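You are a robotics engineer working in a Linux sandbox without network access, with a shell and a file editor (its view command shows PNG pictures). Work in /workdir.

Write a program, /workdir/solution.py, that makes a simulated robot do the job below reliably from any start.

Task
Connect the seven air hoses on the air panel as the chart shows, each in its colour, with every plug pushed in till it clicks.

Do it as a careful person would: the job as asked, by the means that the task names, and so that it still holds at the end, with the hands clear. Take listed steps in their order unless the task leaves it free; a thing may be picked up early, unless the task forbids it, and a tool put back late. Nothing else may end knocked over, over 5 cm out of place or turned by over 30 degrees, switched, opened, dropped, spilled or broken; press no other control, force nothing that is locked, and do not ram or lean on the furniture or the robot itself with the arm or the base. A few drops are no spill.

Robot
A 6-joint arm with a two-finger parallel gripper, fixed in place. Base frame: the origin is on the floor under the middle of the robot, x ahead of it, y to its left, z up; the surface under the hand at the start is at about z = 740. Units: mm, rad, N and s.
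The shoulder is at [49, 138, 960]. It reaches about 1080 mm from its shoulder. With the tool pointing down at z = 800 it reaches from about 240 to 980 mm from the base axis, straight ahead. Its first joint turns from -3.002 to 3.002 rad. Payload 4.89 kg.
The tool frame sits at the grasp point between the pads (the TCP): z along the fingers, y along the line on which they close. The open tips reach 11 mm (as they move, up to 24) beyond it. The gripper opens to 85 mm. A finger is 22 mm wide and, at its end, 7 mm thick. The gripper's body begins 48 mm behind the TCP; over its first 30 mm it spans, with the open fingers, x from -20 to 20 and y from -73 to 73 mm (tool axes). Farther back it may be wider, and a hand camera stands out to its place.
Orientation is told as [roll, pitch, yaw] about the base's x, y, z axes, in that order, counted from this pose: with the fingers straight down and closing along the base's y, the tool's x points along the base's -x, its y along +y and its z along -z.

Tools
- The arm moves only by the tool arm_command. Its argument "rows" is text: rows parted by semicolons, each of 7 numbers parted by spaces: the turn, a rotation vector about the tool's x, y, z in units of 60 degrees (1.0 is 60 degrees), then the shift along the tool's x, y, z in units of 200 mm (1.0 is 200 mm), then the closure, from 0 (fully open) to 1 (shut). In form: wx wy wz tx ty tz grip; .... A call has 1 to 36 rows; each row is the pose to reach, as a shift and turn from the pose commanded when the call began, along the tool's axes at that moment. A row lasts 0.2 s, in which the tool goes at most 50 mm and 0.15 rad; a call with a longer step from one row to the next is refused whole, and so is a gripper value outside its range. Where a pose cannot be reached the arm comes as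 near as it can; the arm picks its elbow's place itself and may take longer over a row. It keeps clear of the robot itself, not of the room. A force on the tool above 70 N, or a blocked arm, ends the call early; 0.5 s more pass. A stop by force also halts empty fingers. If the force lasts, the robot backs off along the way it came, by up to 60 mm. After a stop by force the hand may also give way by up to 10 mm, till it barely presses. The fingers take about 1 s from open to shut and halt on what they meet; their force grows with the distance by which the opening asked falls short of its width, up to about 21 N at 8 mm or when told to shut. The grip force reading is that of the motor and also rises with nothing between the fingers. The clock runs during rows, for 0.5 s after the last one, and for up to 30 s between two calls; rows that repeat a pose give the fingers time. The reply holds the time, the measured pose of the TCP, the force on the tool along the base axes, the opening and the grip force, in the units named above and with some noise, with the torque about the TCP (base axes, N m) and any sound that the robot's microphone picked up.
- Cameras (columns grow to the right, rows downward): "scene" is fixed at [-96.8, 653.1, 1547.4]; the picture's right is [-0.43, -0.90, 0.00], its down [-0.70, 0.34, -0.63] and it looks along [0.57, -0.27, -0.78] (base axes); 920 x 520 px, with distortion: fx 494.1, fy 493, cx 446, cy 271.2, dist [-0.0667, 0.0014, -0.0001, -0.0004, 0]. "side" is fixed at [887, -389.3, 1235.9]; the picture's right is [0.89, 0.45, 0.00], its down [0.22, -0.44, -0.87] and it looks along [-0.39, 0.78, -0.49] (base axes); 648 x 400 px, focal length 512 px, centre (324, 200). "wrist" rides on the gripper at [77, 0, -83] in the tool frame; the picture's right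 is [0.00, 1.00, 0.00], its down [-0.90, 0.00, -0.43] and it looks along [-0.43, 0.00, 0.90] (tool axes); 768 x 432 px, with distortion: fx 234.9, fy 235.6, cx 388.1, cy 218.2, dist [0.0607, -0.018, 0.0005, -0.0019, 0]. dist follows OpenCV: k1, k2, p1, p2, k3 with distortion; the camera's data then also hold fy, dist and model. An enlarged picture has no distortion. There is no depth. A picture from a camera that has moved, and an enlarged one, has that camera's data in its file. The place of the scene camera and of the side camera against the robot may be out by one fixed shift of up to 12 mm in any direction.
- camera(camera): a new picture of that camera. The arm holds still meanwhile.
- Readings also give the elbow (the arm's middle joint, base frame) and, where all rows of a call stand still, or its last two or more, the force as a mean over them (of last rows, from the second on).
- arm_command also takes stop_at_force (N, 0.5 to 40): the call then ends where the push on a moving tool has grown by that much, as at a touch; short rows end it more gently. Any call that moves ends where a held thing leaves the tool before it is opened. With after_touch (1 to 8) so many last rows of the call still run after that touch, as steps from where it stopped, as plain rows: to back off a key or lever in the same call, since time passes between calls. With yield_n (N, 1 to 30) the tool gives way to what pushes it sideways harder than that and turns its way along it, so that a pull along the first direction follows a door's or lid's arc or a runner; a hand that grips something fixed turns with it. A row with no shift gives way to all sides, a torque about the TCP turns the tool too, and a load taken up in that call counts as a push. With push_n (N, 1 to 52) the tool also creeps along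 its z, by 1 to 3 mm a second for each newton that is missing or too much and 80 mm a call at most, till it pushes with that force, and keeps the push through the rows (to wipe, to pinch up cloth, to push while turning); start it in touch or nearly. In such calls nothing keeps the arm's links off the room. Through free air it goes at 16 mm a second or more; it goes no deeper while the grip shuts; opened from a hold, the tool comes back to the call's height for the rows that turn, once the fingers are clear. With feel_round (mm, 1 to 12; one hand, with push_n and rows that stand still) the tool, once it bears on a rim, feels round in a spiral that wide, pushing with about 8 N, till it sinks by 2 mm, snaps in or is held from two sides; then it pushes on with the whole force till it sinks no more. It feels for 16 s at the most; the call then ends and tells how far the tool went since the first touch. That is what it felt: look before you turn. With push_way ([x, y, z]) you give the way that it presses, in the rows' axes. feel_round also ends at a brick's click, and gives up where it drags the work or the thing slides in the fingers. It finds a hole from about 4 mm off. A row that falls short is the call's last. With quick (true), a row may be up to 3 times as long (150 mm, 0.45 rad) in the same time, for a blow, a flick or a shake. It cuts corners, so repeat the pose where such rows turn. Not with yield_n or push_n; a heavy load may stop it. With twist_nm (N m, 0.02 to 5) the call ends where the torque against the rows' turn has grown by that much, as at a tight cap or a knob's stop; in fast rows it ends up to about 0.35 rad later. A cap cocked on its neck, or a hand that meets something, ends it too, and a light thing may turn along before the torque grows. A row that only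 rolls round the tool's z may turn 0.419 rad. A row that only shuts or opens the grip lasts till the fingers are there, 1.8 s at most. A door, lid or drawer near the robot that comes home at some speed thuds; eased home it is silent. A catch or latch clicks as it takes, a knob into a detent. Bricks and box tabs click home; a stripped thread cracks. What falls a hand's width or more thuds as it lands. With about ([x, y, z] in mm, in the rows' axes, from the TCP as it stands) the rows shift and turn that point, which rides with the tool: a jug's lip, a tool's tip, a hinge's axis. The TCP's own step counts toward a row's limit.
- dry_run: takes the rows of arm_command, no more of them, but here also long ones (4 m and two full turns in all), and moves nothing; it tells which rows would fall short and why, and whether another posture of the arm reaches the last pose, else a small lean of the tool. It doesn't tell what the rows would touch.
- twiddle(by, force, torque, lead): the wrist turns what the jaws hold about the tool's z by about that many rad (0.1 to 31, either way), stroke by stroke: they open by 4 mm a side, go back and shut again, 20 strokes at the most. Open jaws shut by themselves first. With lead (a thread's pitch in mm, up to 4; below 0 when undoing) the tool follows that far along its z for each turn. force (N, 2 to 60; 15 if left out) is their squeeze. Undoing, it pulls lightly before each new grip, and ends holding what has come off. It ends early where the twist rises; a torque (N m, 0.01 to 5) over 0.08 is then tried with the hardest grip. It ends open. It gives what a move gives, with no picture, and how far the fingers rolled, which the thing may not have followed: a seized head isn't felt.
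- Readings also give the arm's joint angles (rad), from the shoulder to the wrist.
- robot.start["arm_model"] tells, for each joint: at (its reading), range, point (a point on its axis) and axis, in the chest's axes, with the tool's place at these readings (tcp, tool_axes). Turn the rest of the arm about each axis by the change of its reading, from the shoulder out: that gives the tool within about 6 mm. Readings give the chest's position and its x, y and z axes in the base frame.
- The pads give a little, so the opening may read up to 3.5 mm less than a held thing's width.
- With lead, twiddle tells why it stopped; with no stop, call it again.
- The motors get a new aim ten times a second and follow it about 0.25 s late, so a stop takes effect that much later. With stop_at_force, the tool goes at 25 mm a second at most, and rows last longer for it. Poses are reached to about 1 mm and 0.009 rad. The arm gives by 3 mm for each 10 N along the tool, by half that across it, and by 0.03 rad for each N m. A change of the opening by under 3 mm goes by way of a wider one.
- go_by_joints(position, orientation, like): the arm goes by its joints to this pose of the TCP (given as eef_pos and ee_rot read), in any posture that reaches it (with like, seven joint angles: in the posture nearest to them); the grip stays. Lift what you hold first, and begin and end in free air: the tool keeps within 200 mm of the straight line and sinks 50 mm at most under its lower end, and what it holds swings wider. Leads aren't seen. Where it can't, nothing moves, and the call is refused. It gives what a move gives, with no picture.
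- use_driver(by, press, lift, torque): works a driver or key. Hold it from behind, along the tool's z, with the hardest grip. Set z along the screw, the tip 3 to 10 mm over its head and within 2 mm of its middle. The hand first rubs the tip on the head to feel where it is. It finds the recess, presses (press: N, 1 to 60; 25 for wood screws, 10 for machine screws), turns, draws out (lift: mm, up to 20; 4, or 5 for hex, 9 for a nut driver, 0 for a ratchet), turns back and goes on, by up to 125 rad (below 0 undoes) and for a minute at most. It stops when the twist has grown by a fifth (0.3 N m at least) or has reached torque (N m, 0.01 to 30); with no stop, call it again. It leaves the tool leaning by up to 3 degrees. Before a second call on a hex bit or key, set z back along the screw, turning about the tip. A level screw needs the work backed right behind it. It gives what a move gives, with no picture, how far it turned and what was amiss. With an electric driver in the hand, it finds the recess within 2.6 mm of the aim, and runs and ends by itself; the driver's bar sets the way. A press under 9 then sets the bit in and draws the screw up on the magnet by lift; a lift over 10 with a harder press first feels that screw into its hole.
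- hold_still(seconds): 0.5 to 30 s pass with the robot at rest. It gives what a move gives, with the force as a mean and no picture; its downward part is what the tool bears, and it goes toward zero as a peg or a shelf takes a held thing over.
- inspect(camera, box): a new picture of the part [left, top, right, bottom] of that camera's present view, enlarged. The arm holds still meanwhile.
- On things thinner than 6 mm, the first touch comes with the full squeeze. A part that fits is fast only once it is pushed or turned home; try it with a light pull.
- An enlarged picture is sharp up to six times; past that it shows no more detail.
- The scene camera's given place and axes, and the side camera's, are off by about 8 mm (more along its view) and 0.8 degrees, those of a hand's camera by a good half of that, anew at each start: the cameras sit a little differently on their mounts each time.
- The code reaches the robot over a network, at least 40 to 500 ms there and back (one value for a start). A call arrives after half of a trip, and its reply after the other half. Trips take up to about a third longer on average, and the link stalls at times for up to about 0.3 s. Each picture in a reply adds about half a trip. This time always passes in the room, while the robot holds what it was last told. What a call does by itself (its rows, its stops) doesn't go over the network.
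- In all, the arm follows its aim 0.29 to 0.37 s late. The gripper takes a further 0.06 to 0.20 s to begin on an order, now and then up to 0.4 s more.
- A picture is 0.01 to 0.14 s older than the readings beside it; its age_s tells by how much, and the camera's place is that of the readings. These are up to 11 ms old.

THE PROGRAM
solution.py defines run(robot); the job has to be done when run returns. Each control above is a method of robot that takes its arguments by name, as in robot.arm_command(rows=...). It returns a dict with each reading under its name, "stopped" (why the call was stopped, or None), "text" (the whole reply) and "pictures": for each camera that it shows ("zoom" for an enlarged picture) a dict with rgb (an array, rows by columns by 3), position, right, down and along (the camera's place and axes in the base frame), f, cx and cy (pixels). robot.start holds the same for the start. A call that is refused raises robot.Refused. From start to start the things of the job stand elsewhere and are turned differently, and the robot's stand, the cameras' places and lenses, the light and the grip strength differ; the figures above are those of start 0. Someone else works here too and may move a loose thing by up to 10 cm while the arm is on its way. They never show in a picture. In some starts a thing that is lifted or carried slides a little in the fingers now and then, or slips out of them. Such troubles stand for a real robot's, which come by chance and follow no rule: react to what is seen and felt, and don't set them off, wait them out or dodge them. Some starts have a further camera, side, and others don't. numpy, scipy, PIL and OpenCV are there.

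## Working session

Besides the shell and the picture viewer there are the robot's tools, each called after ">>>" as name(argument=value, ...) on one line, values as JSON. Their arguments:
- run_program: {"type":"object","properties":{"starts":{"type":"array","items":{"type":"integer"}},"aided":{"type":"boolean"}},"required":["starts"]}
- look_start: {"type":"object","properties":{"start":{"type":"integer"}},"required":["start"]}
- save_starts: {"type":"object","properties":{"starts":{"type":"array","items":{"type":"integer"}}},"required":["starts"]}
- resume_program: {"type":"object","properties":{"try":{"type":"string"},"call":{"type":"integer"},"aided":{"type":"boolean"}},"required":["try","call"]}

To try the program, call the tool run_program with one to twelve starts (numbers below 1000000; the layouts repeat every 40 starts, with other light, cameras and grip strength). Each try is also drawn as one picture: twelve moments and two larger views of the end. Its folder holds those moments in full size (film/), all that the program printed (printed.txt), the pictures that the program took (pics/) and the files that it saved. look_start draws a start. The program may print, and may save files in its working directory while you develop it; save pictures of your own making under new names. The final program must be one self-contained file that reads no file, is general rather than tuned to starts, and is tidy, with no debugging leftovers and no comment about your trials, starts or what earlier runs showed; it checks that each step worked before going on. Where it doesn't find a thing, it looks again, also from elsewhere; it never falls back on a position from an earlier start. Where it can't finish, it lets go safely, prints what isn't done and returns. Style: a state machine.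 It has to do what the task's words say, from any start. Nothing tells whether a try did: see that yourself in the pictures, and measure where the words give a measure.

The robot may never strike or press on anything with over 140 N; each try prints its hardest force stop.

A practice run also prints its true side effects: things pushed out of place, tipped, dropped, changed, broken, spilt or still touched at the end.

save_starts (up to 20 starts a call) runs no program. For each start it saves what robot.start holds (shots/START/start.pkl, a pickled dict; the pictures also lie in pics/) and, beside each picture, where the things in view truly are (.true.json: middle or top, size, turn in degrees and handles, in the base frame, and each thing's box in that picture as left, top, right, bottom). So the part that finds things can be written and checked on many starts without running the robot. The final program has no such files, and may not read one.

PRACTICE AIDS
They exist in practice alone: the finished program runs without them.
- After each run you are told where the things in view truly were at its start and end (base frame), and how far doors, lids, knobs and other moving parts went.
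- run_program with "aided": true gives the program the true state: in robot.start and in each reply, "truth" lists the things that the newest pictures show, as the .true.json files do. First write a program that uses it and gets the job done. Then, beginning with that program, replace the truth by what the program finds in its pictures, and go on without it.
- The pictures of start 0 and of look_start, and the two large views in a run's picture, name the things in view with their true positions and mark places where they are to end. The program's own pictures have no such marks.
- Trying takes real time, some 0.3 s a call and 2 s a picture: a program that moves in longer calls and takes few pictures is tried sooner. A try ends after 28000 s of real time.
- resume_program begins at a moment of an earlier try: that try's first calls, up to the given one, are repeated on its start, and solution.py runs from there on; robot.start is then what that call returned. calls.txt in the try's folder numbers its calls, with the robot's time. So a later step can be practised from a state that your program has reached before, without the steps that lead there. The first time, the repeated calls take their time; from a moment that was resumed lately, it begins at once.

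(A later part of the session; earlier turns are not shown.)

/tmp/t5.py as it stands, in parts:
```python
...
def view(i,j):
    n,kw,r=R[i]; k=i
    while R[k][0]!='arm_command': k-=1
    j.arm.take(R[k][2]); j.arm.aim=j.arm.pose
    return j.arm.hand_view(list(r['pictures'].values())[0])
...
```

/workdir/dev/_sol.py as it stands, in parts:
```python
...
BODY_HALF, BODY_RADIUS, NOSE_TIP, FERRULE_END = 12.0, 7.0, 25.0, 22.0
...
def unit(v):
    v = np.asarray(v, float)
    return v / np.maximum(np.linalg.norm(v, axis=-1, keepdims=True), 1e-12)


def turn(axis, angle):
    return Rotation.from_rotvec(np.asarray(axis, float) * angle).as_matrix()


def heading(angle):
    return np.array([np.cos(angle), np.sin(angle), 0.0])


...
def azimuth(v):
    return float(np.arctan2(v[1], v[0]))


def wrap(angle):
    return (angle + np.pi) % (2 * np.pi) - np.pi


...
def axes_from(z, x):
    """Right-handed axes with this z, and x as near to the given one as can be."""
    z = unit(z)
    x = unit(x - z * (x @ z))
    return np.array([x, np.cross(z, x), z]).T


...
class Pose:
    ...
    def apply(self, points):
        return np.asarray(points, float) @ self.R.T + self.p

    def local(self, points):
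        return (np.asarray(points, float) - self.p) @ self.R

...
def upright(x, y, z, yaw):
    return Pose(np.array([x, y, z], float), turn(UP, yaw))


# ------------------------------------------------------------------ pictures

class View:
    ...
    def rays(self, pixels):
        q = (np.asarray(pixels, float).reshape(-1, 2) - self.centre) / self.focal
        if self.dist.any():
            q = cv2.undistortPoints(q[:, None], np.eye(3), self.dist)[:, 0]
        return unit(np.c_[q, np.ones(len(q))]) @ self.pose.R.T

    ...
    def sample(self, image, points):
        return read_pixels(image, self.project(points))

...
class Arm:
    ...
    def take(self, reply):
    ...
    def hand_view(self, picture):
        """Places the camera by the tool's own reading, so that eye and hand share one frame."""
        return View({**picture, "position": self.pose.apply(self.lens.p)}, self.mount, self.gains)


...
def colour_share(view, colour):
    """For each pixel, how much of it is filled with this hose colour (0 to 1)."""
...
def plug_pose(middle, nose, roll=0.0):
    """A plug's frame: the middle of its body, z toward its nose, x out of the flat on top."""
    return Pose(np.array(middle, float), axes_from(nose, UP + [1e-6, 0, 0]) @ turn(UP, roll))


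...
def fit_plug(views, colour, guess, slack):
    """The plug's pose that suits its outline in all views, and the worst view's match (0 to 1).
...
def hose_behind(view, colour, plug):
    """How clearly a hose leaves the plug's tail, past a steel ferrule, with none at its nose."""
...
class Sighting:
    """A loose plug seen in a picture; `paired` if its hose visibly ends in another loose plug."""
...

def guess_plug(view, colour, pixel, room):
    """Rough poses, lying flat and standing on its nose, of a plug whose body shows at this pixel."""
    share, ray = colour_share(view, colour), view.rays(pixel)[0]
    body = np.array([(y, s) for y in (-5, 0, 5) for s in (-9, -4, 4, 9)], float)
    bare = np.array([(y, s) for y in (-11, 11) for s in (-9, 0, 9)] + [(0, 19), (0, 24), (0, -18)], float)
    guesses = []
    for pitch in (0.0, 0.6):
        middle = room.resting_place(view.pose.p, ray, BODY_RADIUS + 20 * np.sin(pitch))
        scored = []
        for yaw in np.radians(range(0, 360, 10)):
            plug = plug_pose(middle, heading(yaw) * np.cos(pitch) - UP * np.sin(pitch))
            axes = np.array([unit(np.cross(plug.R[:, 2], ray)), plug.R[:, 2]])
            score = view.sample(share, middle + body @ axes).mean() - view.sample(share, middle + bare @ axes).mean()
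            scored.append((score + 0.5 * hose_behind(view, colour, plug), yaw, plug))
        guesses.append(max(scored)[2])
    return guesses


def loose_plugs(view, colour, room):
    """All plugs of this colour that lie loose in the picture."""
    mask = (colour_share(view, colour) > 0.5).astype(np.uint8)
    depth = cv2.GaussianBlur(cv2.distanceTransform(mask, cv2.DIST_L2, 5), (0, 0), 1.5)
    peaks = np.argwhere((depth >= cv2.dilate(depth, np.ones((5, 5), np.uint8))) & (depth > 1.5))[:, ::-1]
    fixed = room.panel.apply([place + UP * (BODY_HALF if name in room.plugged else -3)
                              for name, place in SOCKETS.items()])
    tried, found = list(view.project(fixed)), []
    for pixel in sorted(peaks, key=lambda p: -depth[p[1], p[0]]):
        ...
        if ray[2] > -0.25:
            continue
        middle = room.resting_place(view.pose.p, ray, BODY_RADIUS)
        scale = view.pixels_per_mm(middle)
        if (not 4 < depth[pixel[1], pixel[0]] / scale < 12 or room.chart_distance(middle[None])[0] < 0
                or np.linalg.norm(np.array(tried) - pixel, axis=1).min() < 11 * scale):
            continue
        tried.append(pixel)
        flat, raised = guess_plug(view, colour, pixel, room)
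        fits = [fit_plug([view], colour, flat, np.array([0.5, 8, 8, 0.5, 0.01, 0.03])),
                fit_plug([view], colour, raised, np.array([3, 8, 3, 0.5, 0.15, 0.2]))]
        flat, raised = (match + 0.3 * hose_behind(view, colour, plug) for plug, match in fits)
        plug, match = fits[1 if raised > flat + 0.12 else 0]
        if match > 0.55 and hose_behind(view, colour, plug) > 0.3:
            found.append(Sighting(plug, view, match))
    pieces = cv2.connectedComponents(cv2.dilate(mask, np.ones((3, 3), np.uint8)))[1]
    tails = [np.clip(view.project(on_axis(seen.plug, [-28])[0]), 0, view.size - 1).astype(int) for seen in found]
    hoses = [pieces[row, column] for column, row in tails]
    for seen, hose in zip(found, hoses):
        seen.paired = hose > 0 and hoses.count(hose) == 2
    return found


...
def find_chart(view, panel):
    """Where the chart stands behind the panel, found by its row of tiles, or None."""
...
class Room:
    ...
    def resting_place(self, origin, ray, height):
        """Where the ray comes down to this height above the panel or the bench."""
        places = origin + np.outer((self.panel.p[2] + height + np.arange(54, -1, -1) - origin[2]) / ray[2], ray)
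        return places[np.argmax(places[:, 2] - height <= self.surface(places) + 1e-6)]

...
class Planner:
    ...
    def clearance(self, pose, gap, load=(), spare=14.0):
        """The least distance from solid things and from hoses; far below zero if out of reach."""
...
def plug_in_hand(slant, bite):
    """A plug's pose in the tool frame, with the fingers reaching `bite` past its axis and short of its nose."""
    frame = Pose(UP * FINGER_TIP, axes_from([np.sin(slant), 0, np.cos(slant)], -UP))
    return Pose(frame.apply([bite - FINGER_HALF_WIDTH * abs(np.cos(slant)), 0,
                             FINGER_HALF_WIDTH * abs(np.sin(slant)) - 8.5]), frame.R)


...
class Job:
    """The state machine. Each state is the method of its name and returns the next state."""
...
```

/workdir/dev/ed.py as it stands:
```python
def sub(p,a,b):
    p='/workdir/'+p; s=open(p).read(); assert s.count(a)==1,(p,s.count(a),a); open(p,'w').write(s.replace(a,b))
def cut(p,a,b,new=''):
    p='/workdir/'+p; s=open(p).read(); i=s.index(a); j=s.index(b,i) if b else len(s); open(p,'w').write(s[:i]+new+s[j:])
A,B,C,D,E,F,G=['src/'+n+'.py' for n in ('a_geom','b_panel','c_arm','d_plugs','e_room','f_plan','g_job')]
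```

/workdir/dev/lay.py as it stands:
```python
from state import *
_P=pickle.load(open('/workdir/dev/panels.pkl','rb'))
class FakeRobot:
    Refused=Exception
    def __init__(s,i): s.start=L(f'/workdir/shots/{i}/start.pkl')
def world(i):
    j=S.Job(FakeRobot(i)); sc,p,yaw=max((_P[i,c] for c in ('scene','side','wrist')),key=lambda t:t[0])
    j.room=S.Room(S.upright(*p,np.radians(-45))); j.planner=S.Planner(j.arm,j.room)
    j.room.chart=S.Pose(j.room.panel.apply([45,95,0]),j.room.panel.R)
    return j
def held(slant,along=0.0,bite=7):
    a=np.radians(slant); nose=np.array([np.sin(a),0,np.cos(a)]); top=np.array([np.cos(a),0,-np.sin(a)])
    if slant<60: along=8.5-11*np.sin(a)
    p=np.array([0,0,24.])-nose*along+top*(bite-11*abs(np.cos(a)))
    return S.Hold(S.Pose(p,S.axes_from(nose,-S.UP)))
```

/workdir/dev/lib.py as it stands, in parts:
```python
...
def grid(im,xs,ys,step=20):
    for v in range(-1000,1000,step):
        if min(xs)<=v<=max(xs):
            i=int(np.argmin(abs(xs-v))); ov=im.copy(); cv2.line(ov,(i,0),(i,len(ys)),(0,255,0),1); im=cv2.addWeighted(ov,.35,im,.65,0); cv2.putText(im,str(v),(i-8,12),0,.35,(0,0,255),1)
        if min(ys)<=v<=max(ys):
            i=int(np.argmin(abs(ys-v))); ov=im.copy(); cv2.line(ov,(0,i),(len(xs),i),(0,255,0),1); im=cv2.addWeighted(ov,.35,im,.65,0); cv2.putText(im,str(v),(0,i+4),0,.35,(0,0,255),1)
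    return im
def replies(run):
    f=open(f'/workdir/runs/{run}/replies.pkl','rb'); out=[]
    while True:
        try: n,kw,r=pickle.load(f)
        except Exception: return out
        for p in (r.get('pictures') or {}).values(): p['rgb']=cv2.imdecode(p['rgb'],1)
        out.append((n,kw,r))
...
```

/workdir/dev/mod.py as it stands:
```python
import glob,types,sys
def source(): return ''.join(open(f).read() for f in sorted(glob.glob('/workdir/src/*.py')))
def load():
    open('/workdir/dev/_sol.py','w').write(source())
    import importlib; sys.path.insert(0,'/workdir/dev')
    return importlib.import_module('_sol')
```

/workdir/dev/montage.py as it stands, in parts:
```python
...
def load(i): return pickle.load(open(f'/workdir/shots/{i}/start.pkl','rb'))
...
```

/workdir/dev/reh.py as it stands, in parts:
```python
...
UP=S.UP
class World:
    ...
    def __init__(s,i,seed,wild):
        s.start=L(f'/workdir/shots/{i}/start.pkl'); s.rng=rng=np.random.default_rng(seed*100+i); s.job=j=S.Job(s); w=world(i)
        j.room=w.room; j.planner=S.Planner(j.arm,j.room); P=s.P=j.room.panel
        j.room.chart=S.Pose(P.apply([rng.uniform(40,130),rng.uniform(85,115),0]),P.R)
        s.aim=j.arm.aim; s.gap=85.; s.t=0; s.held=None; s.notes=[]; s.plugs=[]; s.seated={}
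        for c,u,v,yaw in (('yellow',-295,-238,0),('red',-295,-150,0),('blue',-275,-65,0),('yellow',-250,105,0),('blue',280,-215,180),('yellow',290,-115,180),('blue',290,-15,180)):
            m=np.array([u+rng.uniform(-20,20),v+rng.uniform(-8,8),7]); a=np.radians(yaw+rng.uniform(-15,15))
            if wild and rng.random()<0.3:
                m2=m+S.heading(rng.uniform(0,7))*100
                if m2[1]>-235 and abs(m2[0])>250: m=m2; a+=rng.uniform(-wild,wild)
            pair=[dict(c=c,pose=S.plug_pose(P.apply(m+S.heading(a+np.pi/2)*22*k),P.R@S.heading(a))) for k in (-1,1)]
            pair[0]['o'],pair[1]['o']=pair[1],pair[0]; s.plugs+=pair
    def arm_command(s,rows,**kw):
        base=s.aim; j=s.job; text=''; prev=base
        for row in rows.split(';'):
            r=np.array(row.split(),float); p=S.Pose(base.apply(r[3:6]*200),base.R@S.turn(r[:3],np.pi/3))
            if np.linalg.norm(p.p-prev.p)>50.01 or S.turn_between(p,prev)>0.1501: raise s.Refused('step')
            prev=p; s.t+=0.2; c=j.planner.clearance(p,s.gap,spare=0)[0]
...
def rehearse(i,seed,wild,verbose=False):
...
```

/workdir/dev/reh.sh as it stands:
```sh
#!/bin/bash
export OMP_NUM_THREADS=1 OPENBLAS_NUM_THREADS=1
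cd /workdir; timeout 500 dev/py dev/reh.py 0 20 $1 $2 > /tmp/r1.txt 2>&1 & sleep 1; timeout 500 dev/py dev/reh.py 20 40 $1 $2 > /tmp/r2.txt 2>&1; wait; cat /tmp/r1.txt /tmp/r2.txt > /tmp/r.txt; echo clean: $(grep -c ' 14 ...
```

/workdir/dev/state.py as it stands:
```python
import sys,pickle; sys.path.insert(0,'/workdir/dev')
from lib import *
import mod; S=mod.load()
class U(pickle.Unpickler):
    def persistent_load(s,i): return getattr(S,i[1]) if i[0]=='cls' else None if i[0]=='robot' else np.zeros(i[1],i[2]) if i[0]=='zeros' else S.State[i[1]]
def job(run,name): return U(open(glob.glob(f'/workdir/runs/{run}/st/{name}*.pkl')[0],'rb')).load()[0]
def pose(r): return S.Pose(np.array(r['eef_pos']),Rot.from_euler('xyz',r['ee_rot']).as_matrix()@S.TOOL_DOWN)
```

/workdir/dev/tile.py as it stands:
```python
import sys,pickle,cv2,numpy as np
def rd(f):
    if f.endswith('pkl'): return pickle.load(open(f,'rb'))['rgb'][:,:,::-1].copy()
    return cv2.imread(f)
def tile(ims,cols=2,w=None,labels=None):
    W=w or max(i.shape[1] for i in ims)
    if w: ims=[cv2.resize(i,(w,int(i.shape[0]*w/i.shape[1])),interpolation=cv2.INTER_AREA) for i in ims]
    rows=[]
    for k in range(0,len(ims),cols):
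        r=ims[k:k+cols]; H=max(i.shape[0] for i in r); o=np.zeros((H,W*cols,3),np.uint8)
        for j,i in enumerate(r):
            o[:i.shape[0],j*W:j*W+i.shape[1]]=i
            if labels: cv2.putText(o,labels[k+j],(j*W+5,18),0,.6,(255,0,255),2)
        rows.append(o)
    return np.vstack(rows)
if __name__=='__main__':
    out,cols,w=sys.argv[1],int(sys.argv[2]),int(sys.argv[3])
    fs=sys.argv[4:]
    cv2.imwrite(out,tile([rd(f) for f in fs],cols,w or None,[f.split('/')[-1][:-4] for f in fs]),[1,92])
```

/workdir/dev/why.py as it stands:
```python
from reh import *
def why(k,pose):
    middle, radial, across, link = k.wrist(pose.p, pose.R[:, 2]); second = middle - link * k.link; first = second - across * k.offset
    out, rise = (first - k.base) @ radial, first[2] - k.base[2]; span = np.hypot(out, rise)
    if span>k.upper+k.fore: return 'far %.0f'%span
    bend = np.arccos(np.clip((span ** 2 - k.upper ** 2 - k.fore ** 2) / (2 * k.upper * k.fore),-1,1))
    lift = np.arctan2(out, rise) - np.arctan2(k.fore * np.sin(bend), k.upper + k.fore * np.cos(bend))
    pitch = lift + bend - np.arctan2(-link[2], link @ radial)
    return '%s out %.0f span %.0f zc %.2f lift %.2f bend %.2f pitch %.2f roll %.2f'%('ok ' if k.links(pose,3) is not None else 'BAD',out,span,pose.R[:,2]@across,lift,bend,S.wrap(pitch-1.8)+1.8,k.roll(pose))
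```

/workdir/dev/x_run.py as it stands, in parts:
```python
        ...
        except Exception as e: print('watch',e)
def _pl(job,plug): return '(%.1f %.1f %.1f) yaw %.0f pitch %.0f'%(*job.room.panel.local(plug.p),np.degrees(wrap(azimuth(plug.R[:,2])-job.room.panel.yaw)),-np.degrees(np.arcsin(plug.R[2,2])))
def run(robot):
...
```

```bash
cd /workdir && cat > /tmp/l29.py <<'EOF'
from why import *
w=World(29,0,0); j=w.job; k=j.arm.kinematics
print(k.upper,k.fore,k.offset,k.link,k.tool,k.base, w.P.local(j.room.chart.p))
q=[q for q in w.plugs if q['c']=='yellow']
for p in q[2:4]:
    plug=p['pose']; print(plug.p, plug.R[:,2])
    for sl in (45,60,75,90,105,120,135):
        sl=np.radians(sl); R=S.axes_from(plug.R[:,2],S.UP)@S.plug_in_hand(sl,0).R.T
        pose=S.Pose(plug.p-R@S.plug_in_hand(sl,6).p,R)
        print(np.degrees(sl).round(),why(k,pose),j.planner.clearance(pose,32))
        sl=-sl; R=S.axes_from(plug.R[:,2],S.UP)@S.plug_in_hand(sl,0).R.T
        print('   ',R[2,2].round(2))
EOF
dev/py /tmp/l29.py; dev/py - <<'EOF'
from lay import *
P=pickle.load(open('/workdir/dev/plugs_true.pkl','rb'))
for i in range(40):
    w=world(i); sh=w.arm.kinematics.base
    print(i,w.room.panel.local(sh)[:2].round(),' '.join('%s(%d,%d|%d)'%(c[0],*w.room.panel.local(p)[:2],np.hypot(*(p-sh)[:2])) for c,p,n in P[i] if np.hypot(*(p-sh)[:2])>800))
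EOF
```

```text
424.9759027827114 391.9629312421586 133.96892 100.05136961471504 242.06674000000004 [ 59.9   0.  960. ] [ 44.5  100.19   0.  ]
[606.24 818.68 747.  ] [ 0.83 -0.56  0.  ]
45.0 far 895 (-1000.0, -1000.0)
    -0.71
60.0 far 885 (-1000.0, -1000.0)
    -0.87
75.0 far 879 (-1000.0, -1000.0)
    -0.97
90.0 far 876 (-1000.0, -1000.0)
    -1.0
105.0 far 878 (-1000.0, -1000.0)
    -0.97
120.0 far 885 (-1000.0, -1000.0)
    -0.87
135.0 far 896 (-1000.0, -1000.0)
    -0.71
[630.95 855.08 747.  ] [ 0.83 -0.56  0.  ]
45.0 far 938 (-1000.0, -1000.0)
    -0.71
60.0 far 929 (-1000.0, -1000.0)
    -0.87
75.0 far 923 (-1000.0, -1000.0)
    -0.97
90.0 far 921 (-1000.0, -1000.0)
    -1.0
105.0 far 922 (-1000.0, -1000.0)
    -0.97
120.0 far 928 (-1000.0, -1000.0)
    -0.87
135.0 far 940 (-1000.0, -1000.0)
    -0.71
0 [ -62. -644.] y(-223,172|832)
1 [-213. -690.] b(262,64|891) b(269,20|859)
2 [-108. -685.] y(-241,116|811) y(-242,160|856) b(271,57|833)
3 [-121. -761.] y(-268,44|818) b(245,87|923) b(266,47|896)
4 [-201. -697.] b(308,21|880) b(327,-18|860)
5 [-212. -814.] y(250,-110|841) y(259,-71|879) b(292,-176|812) y(-274,40|856) y(-274,-2|813) b(284,-16|939) b(295,26|981)
6 [-118. -842.] b(-289,-59|801) b(-290,-15|844) y(258,-116|817) y(265,-72|859) y(-227,93|942) y(-251,56|908) b(266,-33|895) b(267,10|935)
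7 [-142. -681.] b(266,29|820) b(268,74|860)
8 [ -90. -710.] b(306,11|823)
9 [-251. -651.] y(321,-83|806) b(254,25|845) b(281,-9|833)
10 [-254. -768.] y(290,-94|865) y(300,-137|839) y(-246,52|820) b(249,14|929) b(261,-27|901)
11 [-203. -742.] y(279,-46|846) y(304,-87|827) y(-226,62|804) y(-280,97|842) b(276,33|911) b(317,61|956)
12 [-138. -690.] b(268,81|872) b(296,114|914)
13 [ -56. -740.] y(-278,42|813) y(-282,86|857) b(254,13|814) b(259,58|857)
14 [ -97. -752.] y(-277,88|859) y(-284,45|819) b(256,64|890) b(264,21|853)
15 [-253. -692.] y(290,-98|804) y(303,-56|844) b(250,-3|852) b(257,39|892)
16 [-118. -637.] y(-206,177|819)
17 [-156. -784.] y(278,-64|840) y(298,-104|817) y(-309,26|824) y(-311,70|868) b(269,-14|879) b(281,28|922)
18 [-111. -819.] y(290,-95|827) y(-224,100|926) y(-234,57|885) b(280,-22|887) b(296,18|931)
19 [-193. -817.] y(276,-122|838) y(287,-80|880) y(-269,-1|819) y(-277,41|862) b(281,-22|926) b(282,20|964)
20 [-212. -690.] y(292,-54|811) b(294,39|888) b(294,-4|852)
21 [-205. -745.] y(299,-60|850) y(312,-102|825) y(-214,116|861) y(-241,82|828) b(268,-11|873) b(271,32|911)
22 [-171. -801.] y(266,-123|806) y(276,-80|848) y(-236,158|962) y(-236,114|918) b(253,37|939) b(259,-6|903)
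23 [ -53. -853.] b(-284,-74|812) b(-292,-31|855) y(253,-101|811) y(272,-61|855) y(-243,28|901) y(-248,71|945) b(294,-4|916) b(299,38|958)
24 [-197. -842.] b(-245,-7|836) y(298,-96|894) y(302,-54|932) b(304,-186|825) y(-289,85|932) y(-295,42|890) b(293,-9|966) b(314,29|1010)
25 [-177. -704.] y(-261,104|812) y(-268,147|857) b(243,20|837) b(253,-22|806)
26 [-136. -695.] y(-230,122|822) b(283,20|830)
27 [ -98. -711.] y(-250,104|829) b(284,28|833)
28 [-156. -694.] b(205,121|891) b(225,160|935)
29 [ -49. -874.] b(-260,-49|851) b(-266,-93|810) y(317,-86|867) y(317,-131|828) y(-247,63|958) y(-250,18|915) b(296,-6|933) b(308,-48|899)
30 [-117. -814.] y(239,-70|824) y(-271,69|897) y(-293,107|937) b(278,45|945) b(284,2|909)
31 [-104. -752.] y(-268,62|831) b(257,-18|817) b(266,24|860)
32 [-285. -765.] y(254,-42|902) y(270,-84|878) y(-254,182|947) y(-266,139|904) b(246,15|944) b(269,57|992)
33 [-211. -754.] y(249,-88|809) y(299,-132|804) y(-272,46|802) b(297,-30|884) b(313,9|925)
34 [ -48. -717.] y(-242,68|809) b(283,49|834)
35 [-279. -786.] y(262,-71|896) y(269,-115|866) b(273,-174|823) y(-264,179|965) y(-264,136|921) b(260,-15|940) b(265,29|980)
36 [-246. -702.] y(285,-84|815) y(-191,156|860) y(-205,115|818) b(283,49|919) b(293,7|890)
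37 [-202. -665.] b(175,133|883) b(182,90|847)
38 [-101. -639.] 
39 [ -58. -745.] y(-216,115|874) y(-234,155|917) b(274,-2|814) b(276,42|855)
```

```bash
cd /workdir && python3 - <<'EOF'
s=open('dev/reh.py').read()
a="""            pair=[dict(c=c,pose=S.plug_pose(P.apply(m+S.heading(a+np.pi/2)*22*k),P.R@S.heading(a))) for k in (-1,1)]
"""
b="""            pair=[dict(c=c,pose=S.plug_pose(P.apply(m+S.heading(a+np.pi/2)*22*k),P.R@S.heading(a))) for k in (-1,1)]
            true=sorted([t for t in TRUE[i] if t[0]==c and np.linalg.norm(P.local(t[1])-[u,v,7])<(190 if v>-20 else 110) and (P.local(t[1])[1]>-100)==(v>-100) or t[0]==c and c=='yellow' and u>0 and P.local(t[1])[0]>0],key=lambda t:t[1][1])
            if len(true)==2:
                shift=S.heading(rng.uniform(0,7))*rng.uniform(50,100)*(wild and rng.random()<0.2); l=P.local(true[0][1]+shift)
                if l[1]<-235 or abs(l[0])<245: shift=0
                pair=[dict(c=c,pose=S.plug_pose(t[1]+shift,t[2])) for t in true]
"""
assert a in s
s=s.replace(a,b).replace("UP=S.UP\n","UP=S.UP\nTRUE=pickle.load(open('/workdir/dev/plugs_true.pkl','rb'))\n",1)
open('dev/reh.py','w').write(s)
EOF
dev/py - <<'EOF'
from reh import *
for i in (29,24,0,28,37):
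    w=World(i,0,0); print(i,[ (q['c'][0],*w.P.local(q['pose'].p)[:2].round().astype(int).tolist()) for q in w.plugs])
EOF
dev/reh.sh 1 0
```

```text
29 [('y', -266, -268), ('y', -248, -228), ('r', -303, -179), ('r', -297, -136), ('b', -266, -93), ('b', -261, -49), ('y', -251, 19), ('y', -247, 63), ('b', 251, -261), ('b', 256, -218), ('y', 318, -131), ('y', 317, -87), ('b', 309, -49), ('b', 296, -6)]
24 [('y', -244, -225), ('y', -249, -181), ('r', -308, -168), ('r', -315, -124), ('b', -245, -52), ('b', -246, -7), ('y', -295, 43), ('y', -289, 86), ('b', 306, -230), ('b', 304, -186), ('y', 298, -97), ('y', 303, -55), ('b', 294, -10), ('b', 314, 29)]
0 [('y', -311, -235), ('y', -328, -198), ('r', -281, -171), ('r', -291, -128), ('b', -291, -56), ('b', -318, -24), ('y', -199, 135), ('y', -223, 173), ('b', 259, -236), ('b', 260, -192), ('y', 281, -97), ('y', 271, -53), ('b', 290, -1), ('b', 296, 41)]
28 [('y', -305, -233), ('y', -283, -197), ('r', -274, -171), ('r', -280, -128), ('b', -280, -61), ('b', -274, -17), ('y', -250, 17), ('y', -253, 60), ('b', 228, -244), ('b', 251, -206), ('y', 284, -104), ('y', 296, -61), ('b', 205, 122), ('b', 226, 161)]
37 [('y', -227, -254), ('y', -246, -214), ('r', -317, -177), ('r', -308, -134), ('b', -275, -97), ('b', -264, -43), ('y', -265, 13), ('y', -252, 56), ('b', 286, -246), ('b', 267, -207), ('y', 254, -150), ('y', 249, -107), ('b', 182, 91), ('b', 176, 134)]
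clean: 36
24 [-302. -752.] 12 t1345 cpu33 moves3 [] SEARCH: no blue plug was found that the hand can   ^ SEARCH1 [ 501. -254.  253.] SEARCH: no blue plug was found that the hand can   ^ SEARCH1 [ 501. -235.  264.] SEARCH: no blue plug was found that the hand c
28 [-261. -604.] 12 t1224 cpu21 moves0 [] SEARCH: no blue plug was found that the hand can   ^ SEARCH1 [ 498. -195.  281.] SEARCH: no blue plug was found that the hand can   ^ SEARCH1 [ 498. -178.  286.] SEARCH: no blue plug was found that the hand c
29 [-154. -784.] 11 t1191 cpu16 moves14 [('LET_GO1', 'hit')] CARRY: there is no clear way   ^ CARRY1 [-304. -138.  411.] CARRY: there is no clear way   ^ CARRY1 [-266. -220.  411.] MOVE_HOSE: there is no room to lift the hose   ^ MOVE_HOSE1 [-266. -2
37 [-307. -576.] 12 t1226 cpu21 moves0 [] SEARCH: no blue plug was found that the hand can   ^ SEARCH1 [ 500. -193.  281.] SEARCH: no blue plug was found that the hand can   ^ SEARCH1 [ 500. -176.  286.] SEARCH: no blue plug was found that the hand c
```

```bash
cd /workdir && cat > /tmp/d48.py <<'EOF'
from state import *
R=replies('018_start0')
j=job('018_start0','045_SIGHT')
for i in (46,47,48,49): print(i,R[i][0],list((R[i][2].get('pictures') or {}).keys()))
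p=R[48][2]['pictures']['zoom'] if R[48][0]=='inspect' else None
cv2.imwrite('/workdir/view/a.jpg',p['rgb'][:,:,::-1])
EOF
dev/py /tmp/d48.py
```

```text
46 arm_command []
47 arm_command []
48 inspect ['zoom']
49 inspect ['zoom']
```

```bash
cd /workdir && cp view/a.jpg view/b.jpg && dev/py - <<'EOF'
from lay import *
out={}
for i in range(40):
    w=world(i); best=None
    for name in ('scene','side'):
        if name not in w.arm.first_views: continue
        v=w.arm.first_views[name]; sc,p,yaw=_P if 0 else pickle.load(open('/workdir/dev/panels.pkl','rb'))[i,name]
        P=S.upright(*p,yaw); c=S.find_chart(v,P)
        if c is not None: best=(P.local(c.p)[:2],S.wrap(c.yaw-P.yaw)); break
    out[i]=best; print(i,best and (best[0].round(),np.degrees(best[1]).round()),end='; ')
pickle.dump(out,open('/workdir/dev/charts.pkl','wb'))
EOF
python3 dev/tile.py view/a.jpg 2 900 shots/28/pics/000_scene.png shots/37/pics/000_scene.png
```

```text
0 (array([119., 104.]), np.float64(-5.0)); 1 (array([-64., 162.]), np.float64(-10.0)); 2 (array([ 39., 140.]), np.float64(-16.0)); 3 (array([-50., 101.]), np.float64(-1.0)); 4 (array([-91., 154.]), np.float64(3.0)); 5 (array([-20., 122.]), np.float64(5.0)); 6 (array([ 97., 163.]), np.float64(11.0)); 7 (array([-12., 150.]), np.float64(-14.0)); 8 (array([-55., 125.]), np.float64(7.0)); 9 (array([ 16., 157.]), np.float64(-9.0)); 10 (array([-91., 138.]), np.float64(-4.0)); 11 (array([ 14., 148.]), np.float64(3.0)); 12 (array([-144.,  138.]), np.float64(-8.0)); 13 (array([ 72., 140.]), np.float64(15.0)); 14 (array([ 53., 168.]), np.float64(18.0)); 15 (array([124., 132.]), np.float64(14.0)); 16 (array([ 75., 153.]), np.float64(-12.0)); 17 (array([-108.,  146.]), np.float64(-13.0)); 18 (array([ 67., 119.]), np.float64(-9.0)); 19 (array([-12.,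 111.]), np.float64(1.0)); 20 (array([  5., 110.]), np.float64(-3.0)); 21 (array([ 70., 154.]), np.float64(13.0)); 22 (array([ 94., 158.]), np.float64(12.0)); 23 (array([144., 151.]), np.float64(20.0)); 24 (array([-111.,  147.]), np.float64(5.0)); 25 (array([ 56., 122.]), np.float64(-12.0)); 26 (array([132., 139.]), np.float64(9.0)); 27 (array([ 87., 171.]), np.float64(-7.0)); 28 (array([-55., 150.]), np.float64(12.0)); 29 (array([-50., 160.]), np.float64(7.0)); 30 (array([ 40., 118.]), np.float64(11.0)); 31 (array([-64., 160.]), np.float64(-11.0)); 32 (array([51., 94.]), np.float64(4.0)); 33 (array([ 28., 151.]), np.float64(-17.0)); 34 (array([ 94., 157.]), np.float64(1.0)); 35 (array([112., 134.]), np.float64(-7.0)); 36 (array([105., 123.]), np.float64(10.0)); 37 (array([-95., 143.]), np.float64(6.0)); 38 (array([110., 161.]), np.float64(-1.0)); 39 (array([ 84., 157.]), np.float64(6.0)); 
```

View /workdir/view/a.jpg

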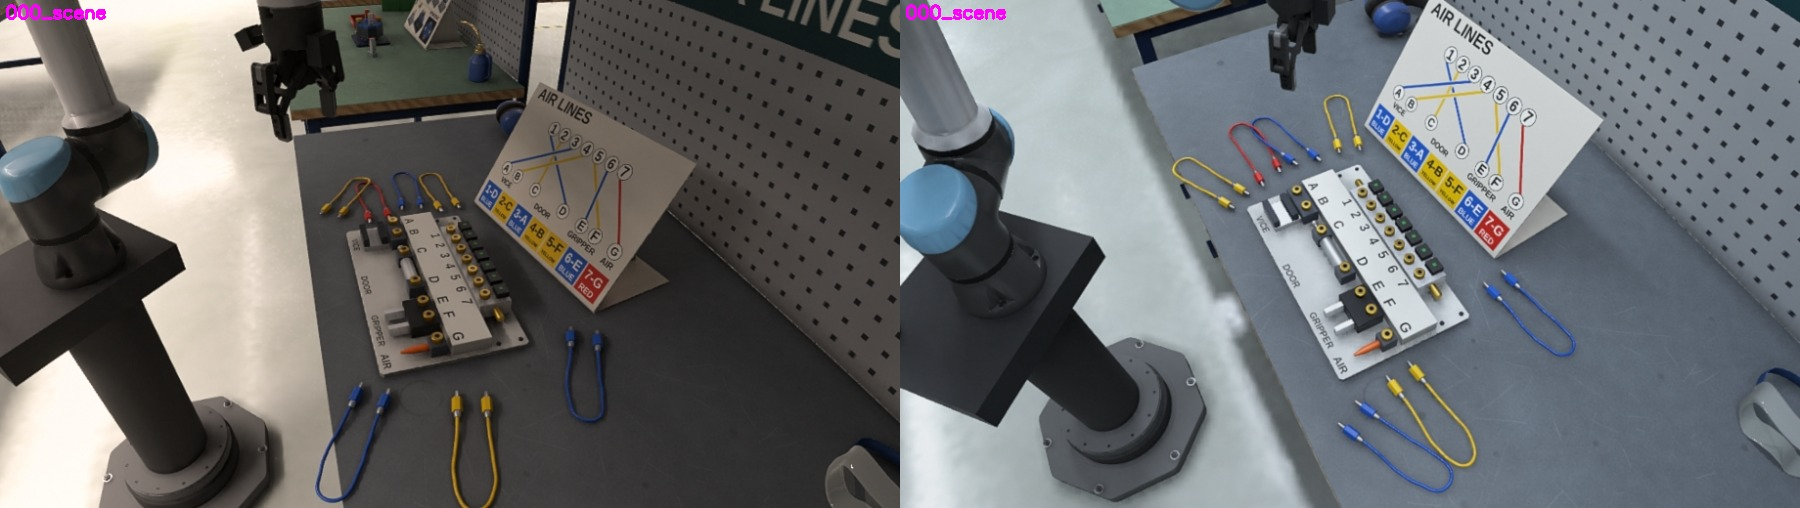

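View /workdir/view/b.jpg

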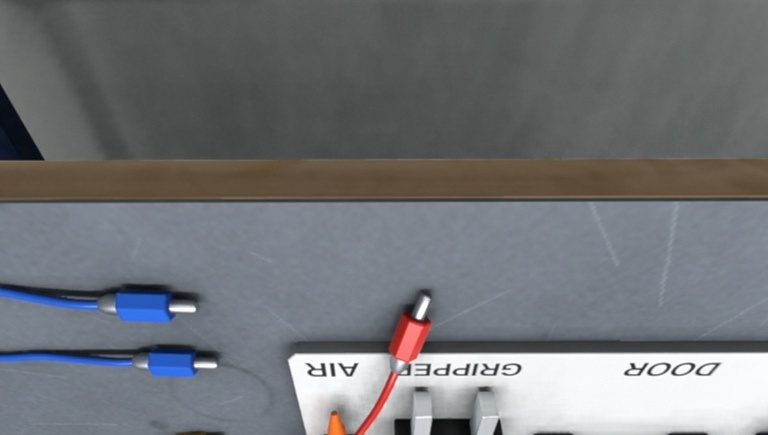

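```bash
cd /workdir && python3 - <<'EOF'
s=open('dev/reh.py').read()
a="j.room.chart=S.Pose(P.apply([rng.uniform(40,130),rng.uniform(85,115),0]),P.R)"
b="j.room.chart=S.Pose(P.apply([*CH[i][0],0]),P.R@S.turn(UP,CH[i][1]))"
assert a in s
s=s.replace(a,b).replace("UP=S.UP\n","UP=S.UP\nCH=pickle.load(open('/workdir/dev/charts.pkl','rb'))\n",1)
open('dev/reh.py','w').write(s)
EOF
cat > /tmp/d48.py <<'EOF'
from state import *
R=replies('018_start0')
j=job('018_start0','050_RECOVER')
p=R[48][2]['pictures']['zoom']; j.arm.take(R[47][2]); v=j.arm.hand_view(p); room=j.room
def pl(plug): return '(%.1f %.1f %.1f) yaw %.0f pitch %.0f'%(*room.panel.local(plug.p),np.degrees(S.wrap(S.azimuth(plug.R[:,2])-room.panel.yaw)),-np.degrees(np.arcsin(plug.R[2,2])))
f=S.fit_plug
def fit(*a):
    r=f(*a); print(pl(a[2]),'->',pl(r[0]),round(r[1],2),round(S.hose_behind(a[0][0],a[1],r[0]),2)); return r
S.fit_plug=fit
print(S.loose_plugs(v,'red',room))
EOF
dev/py /tmp/d48.py
```

```text
(132.7 -214.4 7.0) yaw -105 pitch -0 -> (132.5 -215.1 7.1) yaw -103 pitch 0 0.88 0.04
(133.7 -226.6 18.3) yaw -115 pitch 34 -> (133.8 -225.2 17.8) yaw -122 pitch 44 0.68 1.0
[]
```

```bash
cd /workdir && dev/py - <<'EOF'
from ed import *
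cut(D,'def guess_plug(','def loose_plugs(','''def guess_plug(view, colour, pixel, pitch, room):
    """A rough pose of a plug whose body shows at this pixel and whose nose dips by `pitch`."""
    share, ray = colour_share(view, colour), view.rays(pixel)[0]
    body = np.array([(y, s) for y in (-5, 0, 5) for s in (-9, -4, 4, 9)], float)
    bare = np.array([(y, s) for y in (-11, 11) for s in (-9, 0, 9)] + [(0, 19), (0, 24), (0, -18)], float)
    middle, scored = room.resting_place(view.pose.p, ray, BODY_RADIUS + 20 * np.sin(pitch)), []
    for yaw in np.radians(range(0, 360, 10)):
        plug = plug_pose(middle, heading(yaw) * np.cos(pitch) - UP * np.sin(pitch))
        axes = np.array([unit(np.cross(plug.R[:, 2], ray)), plug.R[:, 2]])
        score = view.sample(share, middle + body @ axes).mean() - view.sample(share, middle + bare @ axes).mean()
        scored.append((score + 0.5 * hose_behind(view, colour, plug), yaw, plug))
    return max(scored)[2]


def plug_at(view, colour, pixel, room):
    """The plug whose body shows at this pixel, lying flat or leaning on its nose, or None."""
    best, best_score = None, 0.0
    for pitch in (0.0, 0.3, 0.6):
        slack = np.array([3, 8, 3, 0.5, 0.15, 0.2] if pitch else [0.5, 8, 8, 0.5, 0.01, 0.03])
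        plug, match = fit_plug([view], colour, guess_plug(view, colour, pixel, pitch, room), slack)
        hose = hose_behind(view, colour, plug)
        score = match + 0.3 * hose - 0.12 * (pitch > 0)
        if match > 0.55 and hose > 0.3 and score > best_score:
            best, best_score = Sighting(plug, view, match), score
        if best_score > 1.15:
            break
    return best


''')
cut(D,'        flat, raised = guess_plug(','    pieces = cv2','''        if seen := plug_at(view, colour, pixel, room):
            found.append(seen)
''')
EOF
dev/py /tmp/d48.py; dev/reh.sh 1 0
```

```text
(132.7 -214.4 7.0) yaw -105 pitch -0 -> (132.5 -215.1 7.1) yaw -103 pitch 0 0.88 0.04
(133.2 -220.8 12.9) yaw -105 pitch 17 -> (133.1 -220.4 12.2) yaw -107 pitch 11 0.9 0.88
(133.7 -226.6 18.3) yaw -115 pitch 34 -> (133.8 -225.2 17.8) yaw -122 pitch 44 0.68 1.0
[Sighting(plug=Pose(p=array([495.65, 165.42, 752.39]), R=array([[-0.09, -0.49, -0.87],
       [-0.24,  0.85, -0.46],
       [ 0.97,  0.17, -0.19]])), view=<_sol.View object at 0x7f520d421940>, match=0.9038461538461539, paired=False)]
clean: 37
24 [-302. -752.] 12 t1342 cpu32 moves3 [] SEARCH: no blue plug was found that the hand can   ^ SEARCH1 [ 501. -254.  253.] SEARCH: no blue plug was found that the hand can   ^ SEARCH1 [ 501. -235.  264.] SEARCH: no blue plug was found that the hand c
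29 [-154. -784.] 11 t1192 cpu16 moves14 [('LET_GO1', 'hit')] CARRY: there is no clear way   ^ CARRY1 [-304. -138.  411.] CARRY: there is no clear way   ^ CARRY1 [-266. -220.  411.] MOVE_HOSE: there is no room to lift the hose   ^ MOVE_HOSE1 [-266. -2
38 [-206. -549.] 14 t688 cpu9 moves1 [('SIGHT1', 'reach')]
```

```bash
cd /workdir && cat > /tmp/l24.py <<'EOF'
from why import *
w=World(24,1,0); j=w.job; k=j.arm.kinematics
q=[q for q in w.plugs if q['c']=='blue']
for p in q[4:6]:
    plug=p['pose']; print(plug.p, plug.R[:,2])
    for sl in (75,90,105,120,135,145):
      for roll in (0,16,-16):
        top=S.turn(plug.R[:,2],np.radians(roll))@S.UP
        s=np.radians(sl); R=S.axes_from(plug.R[:,2],top)@S.plug_in_hand(s,0).R.T
        pose=S.Pose(plug.p-R@S.plug_in_hand(s,4).p,R)
        print(sl,roll,why(k,pose),np.round(j.planner.clearance(pose,32),1))
EOF
dev/py /tmp/l24.py | head -20; dev/py dev/reh.py 29 30 1 0| grep -n -A14 'GRASP1' | head -50
```

```text
[995.55 241.69 747.  ] [-0.34  0.94  0.  ]
75 0 far 868 [-1000. -1000.]
75 16 far 944 [-1000. -1000.]
75 -16 ok  out 797 span 798 zc 0.33 lift 1.34 bend 0.44 pitch 1.96 roll 1.24 [  -2.5 1000. ]
90 0 far 858 [-1000. -1000.]
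90 16 far 936 [-1000. -1000.]
90 -16 ok  out 788 span 788 zc 0.07 lift 1.30 bend 0.53 pitch 2.10 roll 1.33 [  -2.5 1000. ]
105 0 far 854 [-1000. -1000.]
105 16 far 928 [-1000. -1000.]
105 -16 ok  out 787 span 787 zc -0.21 lift 1.31 bend 0.55 pitch 2.17 roll 1.40 [  -2.5 1000. ]
120 0 far 854 [-1000. -1000.]
120 16 far 921 [-1000. -1000.]
120 -16 ok  out 795 span 795 zc -0.47 lift 1.38 bend 0.47 pitch 2.18 roll 1.46 [  -2.6 1000. ]
135 0 far 858 [-1000. -1000.]
135 16 far 914 [-1000. -1000.]
135 -16 ok  out 810 span 812 zc -0.70 lift 1.54 bend 0.23 pitch 2.08 roll 1.52 [-1000. -1000.]
145 0 far 863 [-1000. -1000.]
145 16 far 909 [-1000. -1000.]
145 -16 far 827 [-1000. -1000.]
[1037.55  254.69  747.  ] [-0.34  0.94  0.  ]
79:GRASP1 [ 309. -110.  156.]
80-MOVE_HOSE1 [311. -48.  25.]
81-SIGHT1 [-293. -130.   71.]
82:GRASP1 [-290. -192.  149.]
83-CARRY1 [-306. -130.   26.]
84-CARRY: there is no clear way
85-  ^ CARRY1 [-304. -138.  411.]
86-RECOVER1 [-304. -138.  411.]
87-MOVE_HOSE1 [-304. -138.  411.]
88-SIGHT1 [-298. -220.   59.]
89:GRASP1 [-250. -282.  149.]
90-CARRY1 [-266. -220.   26.]
91-CARRY: there is no clear way
92-  ^ CARRY1 [-266. -220.  411.]
93-RECOVER1 [-266. -220.  411.]
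94-MOVE_HOSE1 [-266. -220.  411.]
95-MOVE_HOSE: there is no room to lift the hose
96-  ^ MOVE_HOSE1 [-266. -220.  411.]
97-RECOVER1 [-266. -220.  411.]
98-LET_GO1 [-266. -220.  411.]
99-SEARCH1 [-310. -168.   51.]
100-SIGHT1 [-340.  -79.  295.]
101:GRASP1 [-345. -171.  156.]
102-CARRY1 [-310. -136.   26.]
103-CARRY: there is no clear way
104-  ^ CARRY1 [-310. -136.  411.]
105-RECOVER1 [-310. -136.  411.]
106-MOVE_HOSE1 [-310. -136.  411.]
107-SIGHT1 [-298. -220.   59.]
108:GRASP1 [-194. -246.  149.]
109-CARRY1 [-266. -220.   26.]
110-CARRY: there is no clear way
111-  ^ CARRY1 [-266. -220.  411.]
112-RECOVER1 [-266. -220.  411.]
113-MOVE_HOSE1 [-266. -220.  411.]
114-MOVE_HOSE: there is no room to lift the hose
115-  ^ MOVE_HOSE1 [-266. -220.  411.]
116-RECOVER1 [-266. -220.  411.]
117-LET_GO1 [-266. -220.  411.]
118-SEARCH1 [-310. -168.   51.]
119-SIGHT1 [-320.  -85.  295.]
120:GRASP1 [-310. -182.  156.]
121-CARRY1 [-310. -136.   26.]
122-CARRY: there is no clear way
123-  ^ CARRY1 [-310. -136.  411.]
124-RECOVER1 [-310. -136.  411.]
125-MOVE_HOSE1 [-310. -136.  411.]
126-SIGHT1 [-298. -220.   59.]
127:GRASP1 [-250. -282.  149.]
128-CARRY1 [-266. -220.   26.]
```

```bash
cd /workdir && cat > /tmp/l29.py <<'EOF'
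from why import *
import reh
f=S.Job.lay_out
def lay_out(self,path):
    if self.link.number in '12':
        print('LAY',self.link.number,self.room.panel.local(self.link.free).round(),file=sys.stderr)
        for p in path: print('   ',self.room.panel.local(p.p).round(),why(self.arm.kinematics,p),np.round(self.planner.clearance(p,16)),file=sys.stderr)
        if self.setbacks>=1: raise SystemExit
    return f(self,path)
S.Job.lay_out=lay_out
rehearse(29,1,0)
EOF
dev/py /tmp/l29.py 2>&1 | head -40
```

```text
LAY 2 [317. -87.   7.]
    [-525. -148.  389.] ok  out 687 span 774 zc -0.18 lift 0.78 bend 0.65 pitch 1.79 roll -1.13 [361. 555.]
    [-525. -148.  345.] ok  out 687 span 755 zc -0.18 lift 0.77 bend 0.79 pitch 1.91 roll -1.13 [317. 529.]
    [-460. -145.  315.] ok  out 652 span 710 zc -0.15 lift 0.67 bend 1.04 pitch 2.08 roll -1.20 [287. 468.]
    [-409. -142.  241.] ok  out 634 span 670 zc -0.11 lift 0.66 bend 1.22 pitch 2.23 roll -1.26 [214. 384.]
    [-369. -138.  147.] ok  out 641 span 656 zc -0.06 lift 0.75 bend 1.28 pitch 2.26 roll -1.32 [120. 295.]
    [-339. -134.   74.] ok  out 661 span 667 zc -0.02 lift 0.86 bend 1.23 pitch 2.19 roll -1.36 [ 48. 231.]
    [-316. -131.   56.] ok  out 678 span 683 zc 0.00 lift 0.90 bend 1.16 pitch 2.07 roll -1.40 [ 32. 200.]
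    [-292. -130.   50.] ok  out 671 span 675 zc 0.00 lift 0.89 bend 1.20 pitch 2.09 roll -1.43 [ 26. 177.]
LAY 2 [ -95. -240.    0.]
    [-139. -222.  331.] ok  out 501 span 522 zc -0.87 lift 0.46 bend 1.76 pitch 2.87 roll 1.82 [301. 271.]
    [-139. -222.  301.] ok  out 501 span 514 zc -0.87 lift 0.50 bend 1.78 pitch 2.94 roll 1.82 [271. 253.]
    [-125. -163.  280.] ok  out 553 span 560 zc -0.85 lift 0.64 bend 1.63 pitch 2.98 roll 1.75 [249. 210.]
    [-113. -116.  231.] ok  out 597 span 600 zc -0.83 lift 0.76 bend 1.49 pitch 2.91 roll 1.73 [203. 148.]
    [-104.  -77.  169.] ok  out 648 span 650 zc -0.79 lift 0.87 bend 1.30 pitch 2.56 roll 1.74 [99. 86.]
    [-97. -46. 120.] ok  out 713 span 715 zc -0.74 lift 1.01 bend 1.01 pitch 2.13 roll 1.73 [49. 46.]
    [-92. -21. 109.] ok  out 770 span 773 zc -0.70 lift 1.16 bend 0.66 pitch 1.73 roll 1.70 [30. 34.]
    [-87.  -0. 105.] ok  out 789 span 792 zc -0.70 lift 1.25 bend 0.50 pitch 1.66 roll 1.69 [24. 28.]
LAY 1 [309. -49.   7.]
    [-526. -148.  389.] ok  out 687 span 774 zc -0.18 lift 0.78 bend 0.65 pitch 1.79 roll -1.13 [361. 519.]
    [-526. -148.  345.] ok  out 687 span 755 zc -0.18 lift 0.77 bend 0.79 pitch 1.91 roll -1.13 [317. 495.]
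    [-460. -145.  315.] ok  out 652 span 710 zc -0.15 lift 0.67 bend 1.04 pitch 2.08 roll -1.20 [287. 424.]
    [-409. -142.  241.] ok  out 634 span 670 zc -0.11 lift 0.66 bend 1.22 pitch 2.23 roll -1.26 [214. 342.]
    [-369. -138.  147.] ok  out 641 span 656 zc -0.06 lift 0.75 bend 1.28 pitch 2.26 roll -1.32 [120. 253.]
    [-339. -134.   74.] ok  out 661 span 667 zc -0.02 lift 0.86 bend 1.23 pitch 2.19 roll -1.36 [ 48. 183.]
    [-316. -131.   56.] ok  out 678 span 683 zc 0.00 lift 0.90 bend 1.16 pitch 2.07 roll -1.40 [ 32. 153.]
    [-293. -130.   50.] ok  out 671 span 675 zc 0.00 lift 0.89 bend 1.20 pitch 2.09 roll -1.43 [ 26. 130.]
LAY 1 [-147. -240.    0.]
    [-188. -227.  328.] BAD out 521 span 531 zc -0.93 lift 0.56 bend 1.73 pitch 3.08 roll 1.58 [-1000. -1000.]
    [-188. -227.  297.] BAD out 521 span 526 zc -0.93 lift 0.61 bend 1.74 pitch 3.15 roll 1.58 [-1000. -1000.]
    [-170. -167.  277.] ok  out 571 span 573 zc -0.91 lift 0.74 bend 1.59 pitch 3.21 roll 1.48 [200. 205.]
    [-155. -119.  228.] ok  out 607 span 607 zc -0.88 lift 0.85 bend 1.47 pitch 3.13 roll 1.48 [171. 143.]
    [-143.  -81.  166.] ok  out 642 span 642 zc -0.83 lift 0.91 bend 1.33 pitch 2.76 roll 1.54 [96. 78.]
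    [-134.  -49.  119.] ok  out 695 span 696 zc -0.76 lift 1.00 bend 1.11 pitch 2.33 roll 1.54 [53. 38.]
    [-127.  -25.  109.] ok  out 746 span 748 zc -0.71 lift 1.10 bend 0.83 pitch 1.97 roll 1.52 [33. 27.]
    [-120.   -3.  105.] ok  out 765 span 766 zc -0.71 lift 1.17 bend 0.71 pitch 1.92 roll 1.50 [23. 23.]
LAY 1 [-147. -240.    0.]
    [-499. -249.  387.] ok  out 698 span 767 zc -0.83 lift 0.81 bend 0.70 pitch 1.29 roll -0.44 [358. 507.]
    [-499. -249.  342.] ok  out 698 span 750 zc -0.83 lift 0.81 bend 0.82 pitch 1.41 roll -0.44 [314. 478.]
    [-434. -245.  313.] ok  out 650 span 691 zc -0.84 lift 0.69 bend 1.13 pitch 1.70 roll -0.57 [284. 409.]
```

```bash
cd /workdir && dev/py - <<'EOF'
from lib import *
import collections,re,os
for d in sorted(glob.glob('runs/*')):
    if not os.path.exists(d+'/replies.pkl'): continue
    f=open(d+'/replies.pkl','rb'); c=collections.Counter(); n=0
    while True:
        try: name,kw,r=pickle.load(f)
        except Exception: break
        n+=1
        if r.get('stopped'): c['S:'+r['stopped'][:40]]+=1
        for l in r.get('text','').splitlines():
            if l.startswith('heard'): c[l[:30]]+=1
    print(d[5:],n,dict(c))
EOF
tail -5 runs/018_start35/printed.txt; cat > /tmp/edge.py <<'EOF'
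from lay import *
P=pickle.load(open('/workdir/dev/panels.pkl','rb')); ims=[]
for i in range(40):
    w=world(i); v=w.arm.first_views['scene']; sc,p,yaw=P[i,'scene']; Q=S.upright(*p,yaw)
    im=v.sample(v.rgb,Q.apply(S.grid(np.arange(-600,600,3),np.arange(-130,-400,-3),0)))[:,:,::-1].copy()
    cv2.line(im,(0,53),(20,53),(0,255,0),1);cv2.line(im,(190,53),(210,53),(0,255,0),1);cv2.line(im,(380,53),(400,53),(0,255,0),1); cv2.putText(im,str(i),(2,12),0,.4,(0,0,255),1); ims.append(im)
cv2.imwrite('/workdir/view/a.jpg',np.vstack([np.hstack(ims[k:k+4]) for k in range(0,40,4)]))
EOF
dev/py /tmp/edge.py
```

```text
008_start0 21 {}
008_start24 19 {}
008_start28 21 {}
008_start35 19 {}
008_start8 21 {}
008_start9 21 {}
013_start35 36 {'S:stopped in row 3: it sank and bears agai': 4, 'heard: snap': 1, 'heard: pop': 1}
014_start0 114 {'heard: snap': 1}
014_start35 111 {'heard: snap': 1}
015_start0 56 {}
016_start0 34 {}
017_start35 25 {}
018_start0 229 {'heard: snap': 6, 'S:stopped in row 7: the force on the tool ': 1, 'heard: thud, thud, thud, thud': 1}
018_start35 498 {'heard: snap': 14}
plugged 1234567ABCDEFG clock 1016.7 real 990
```

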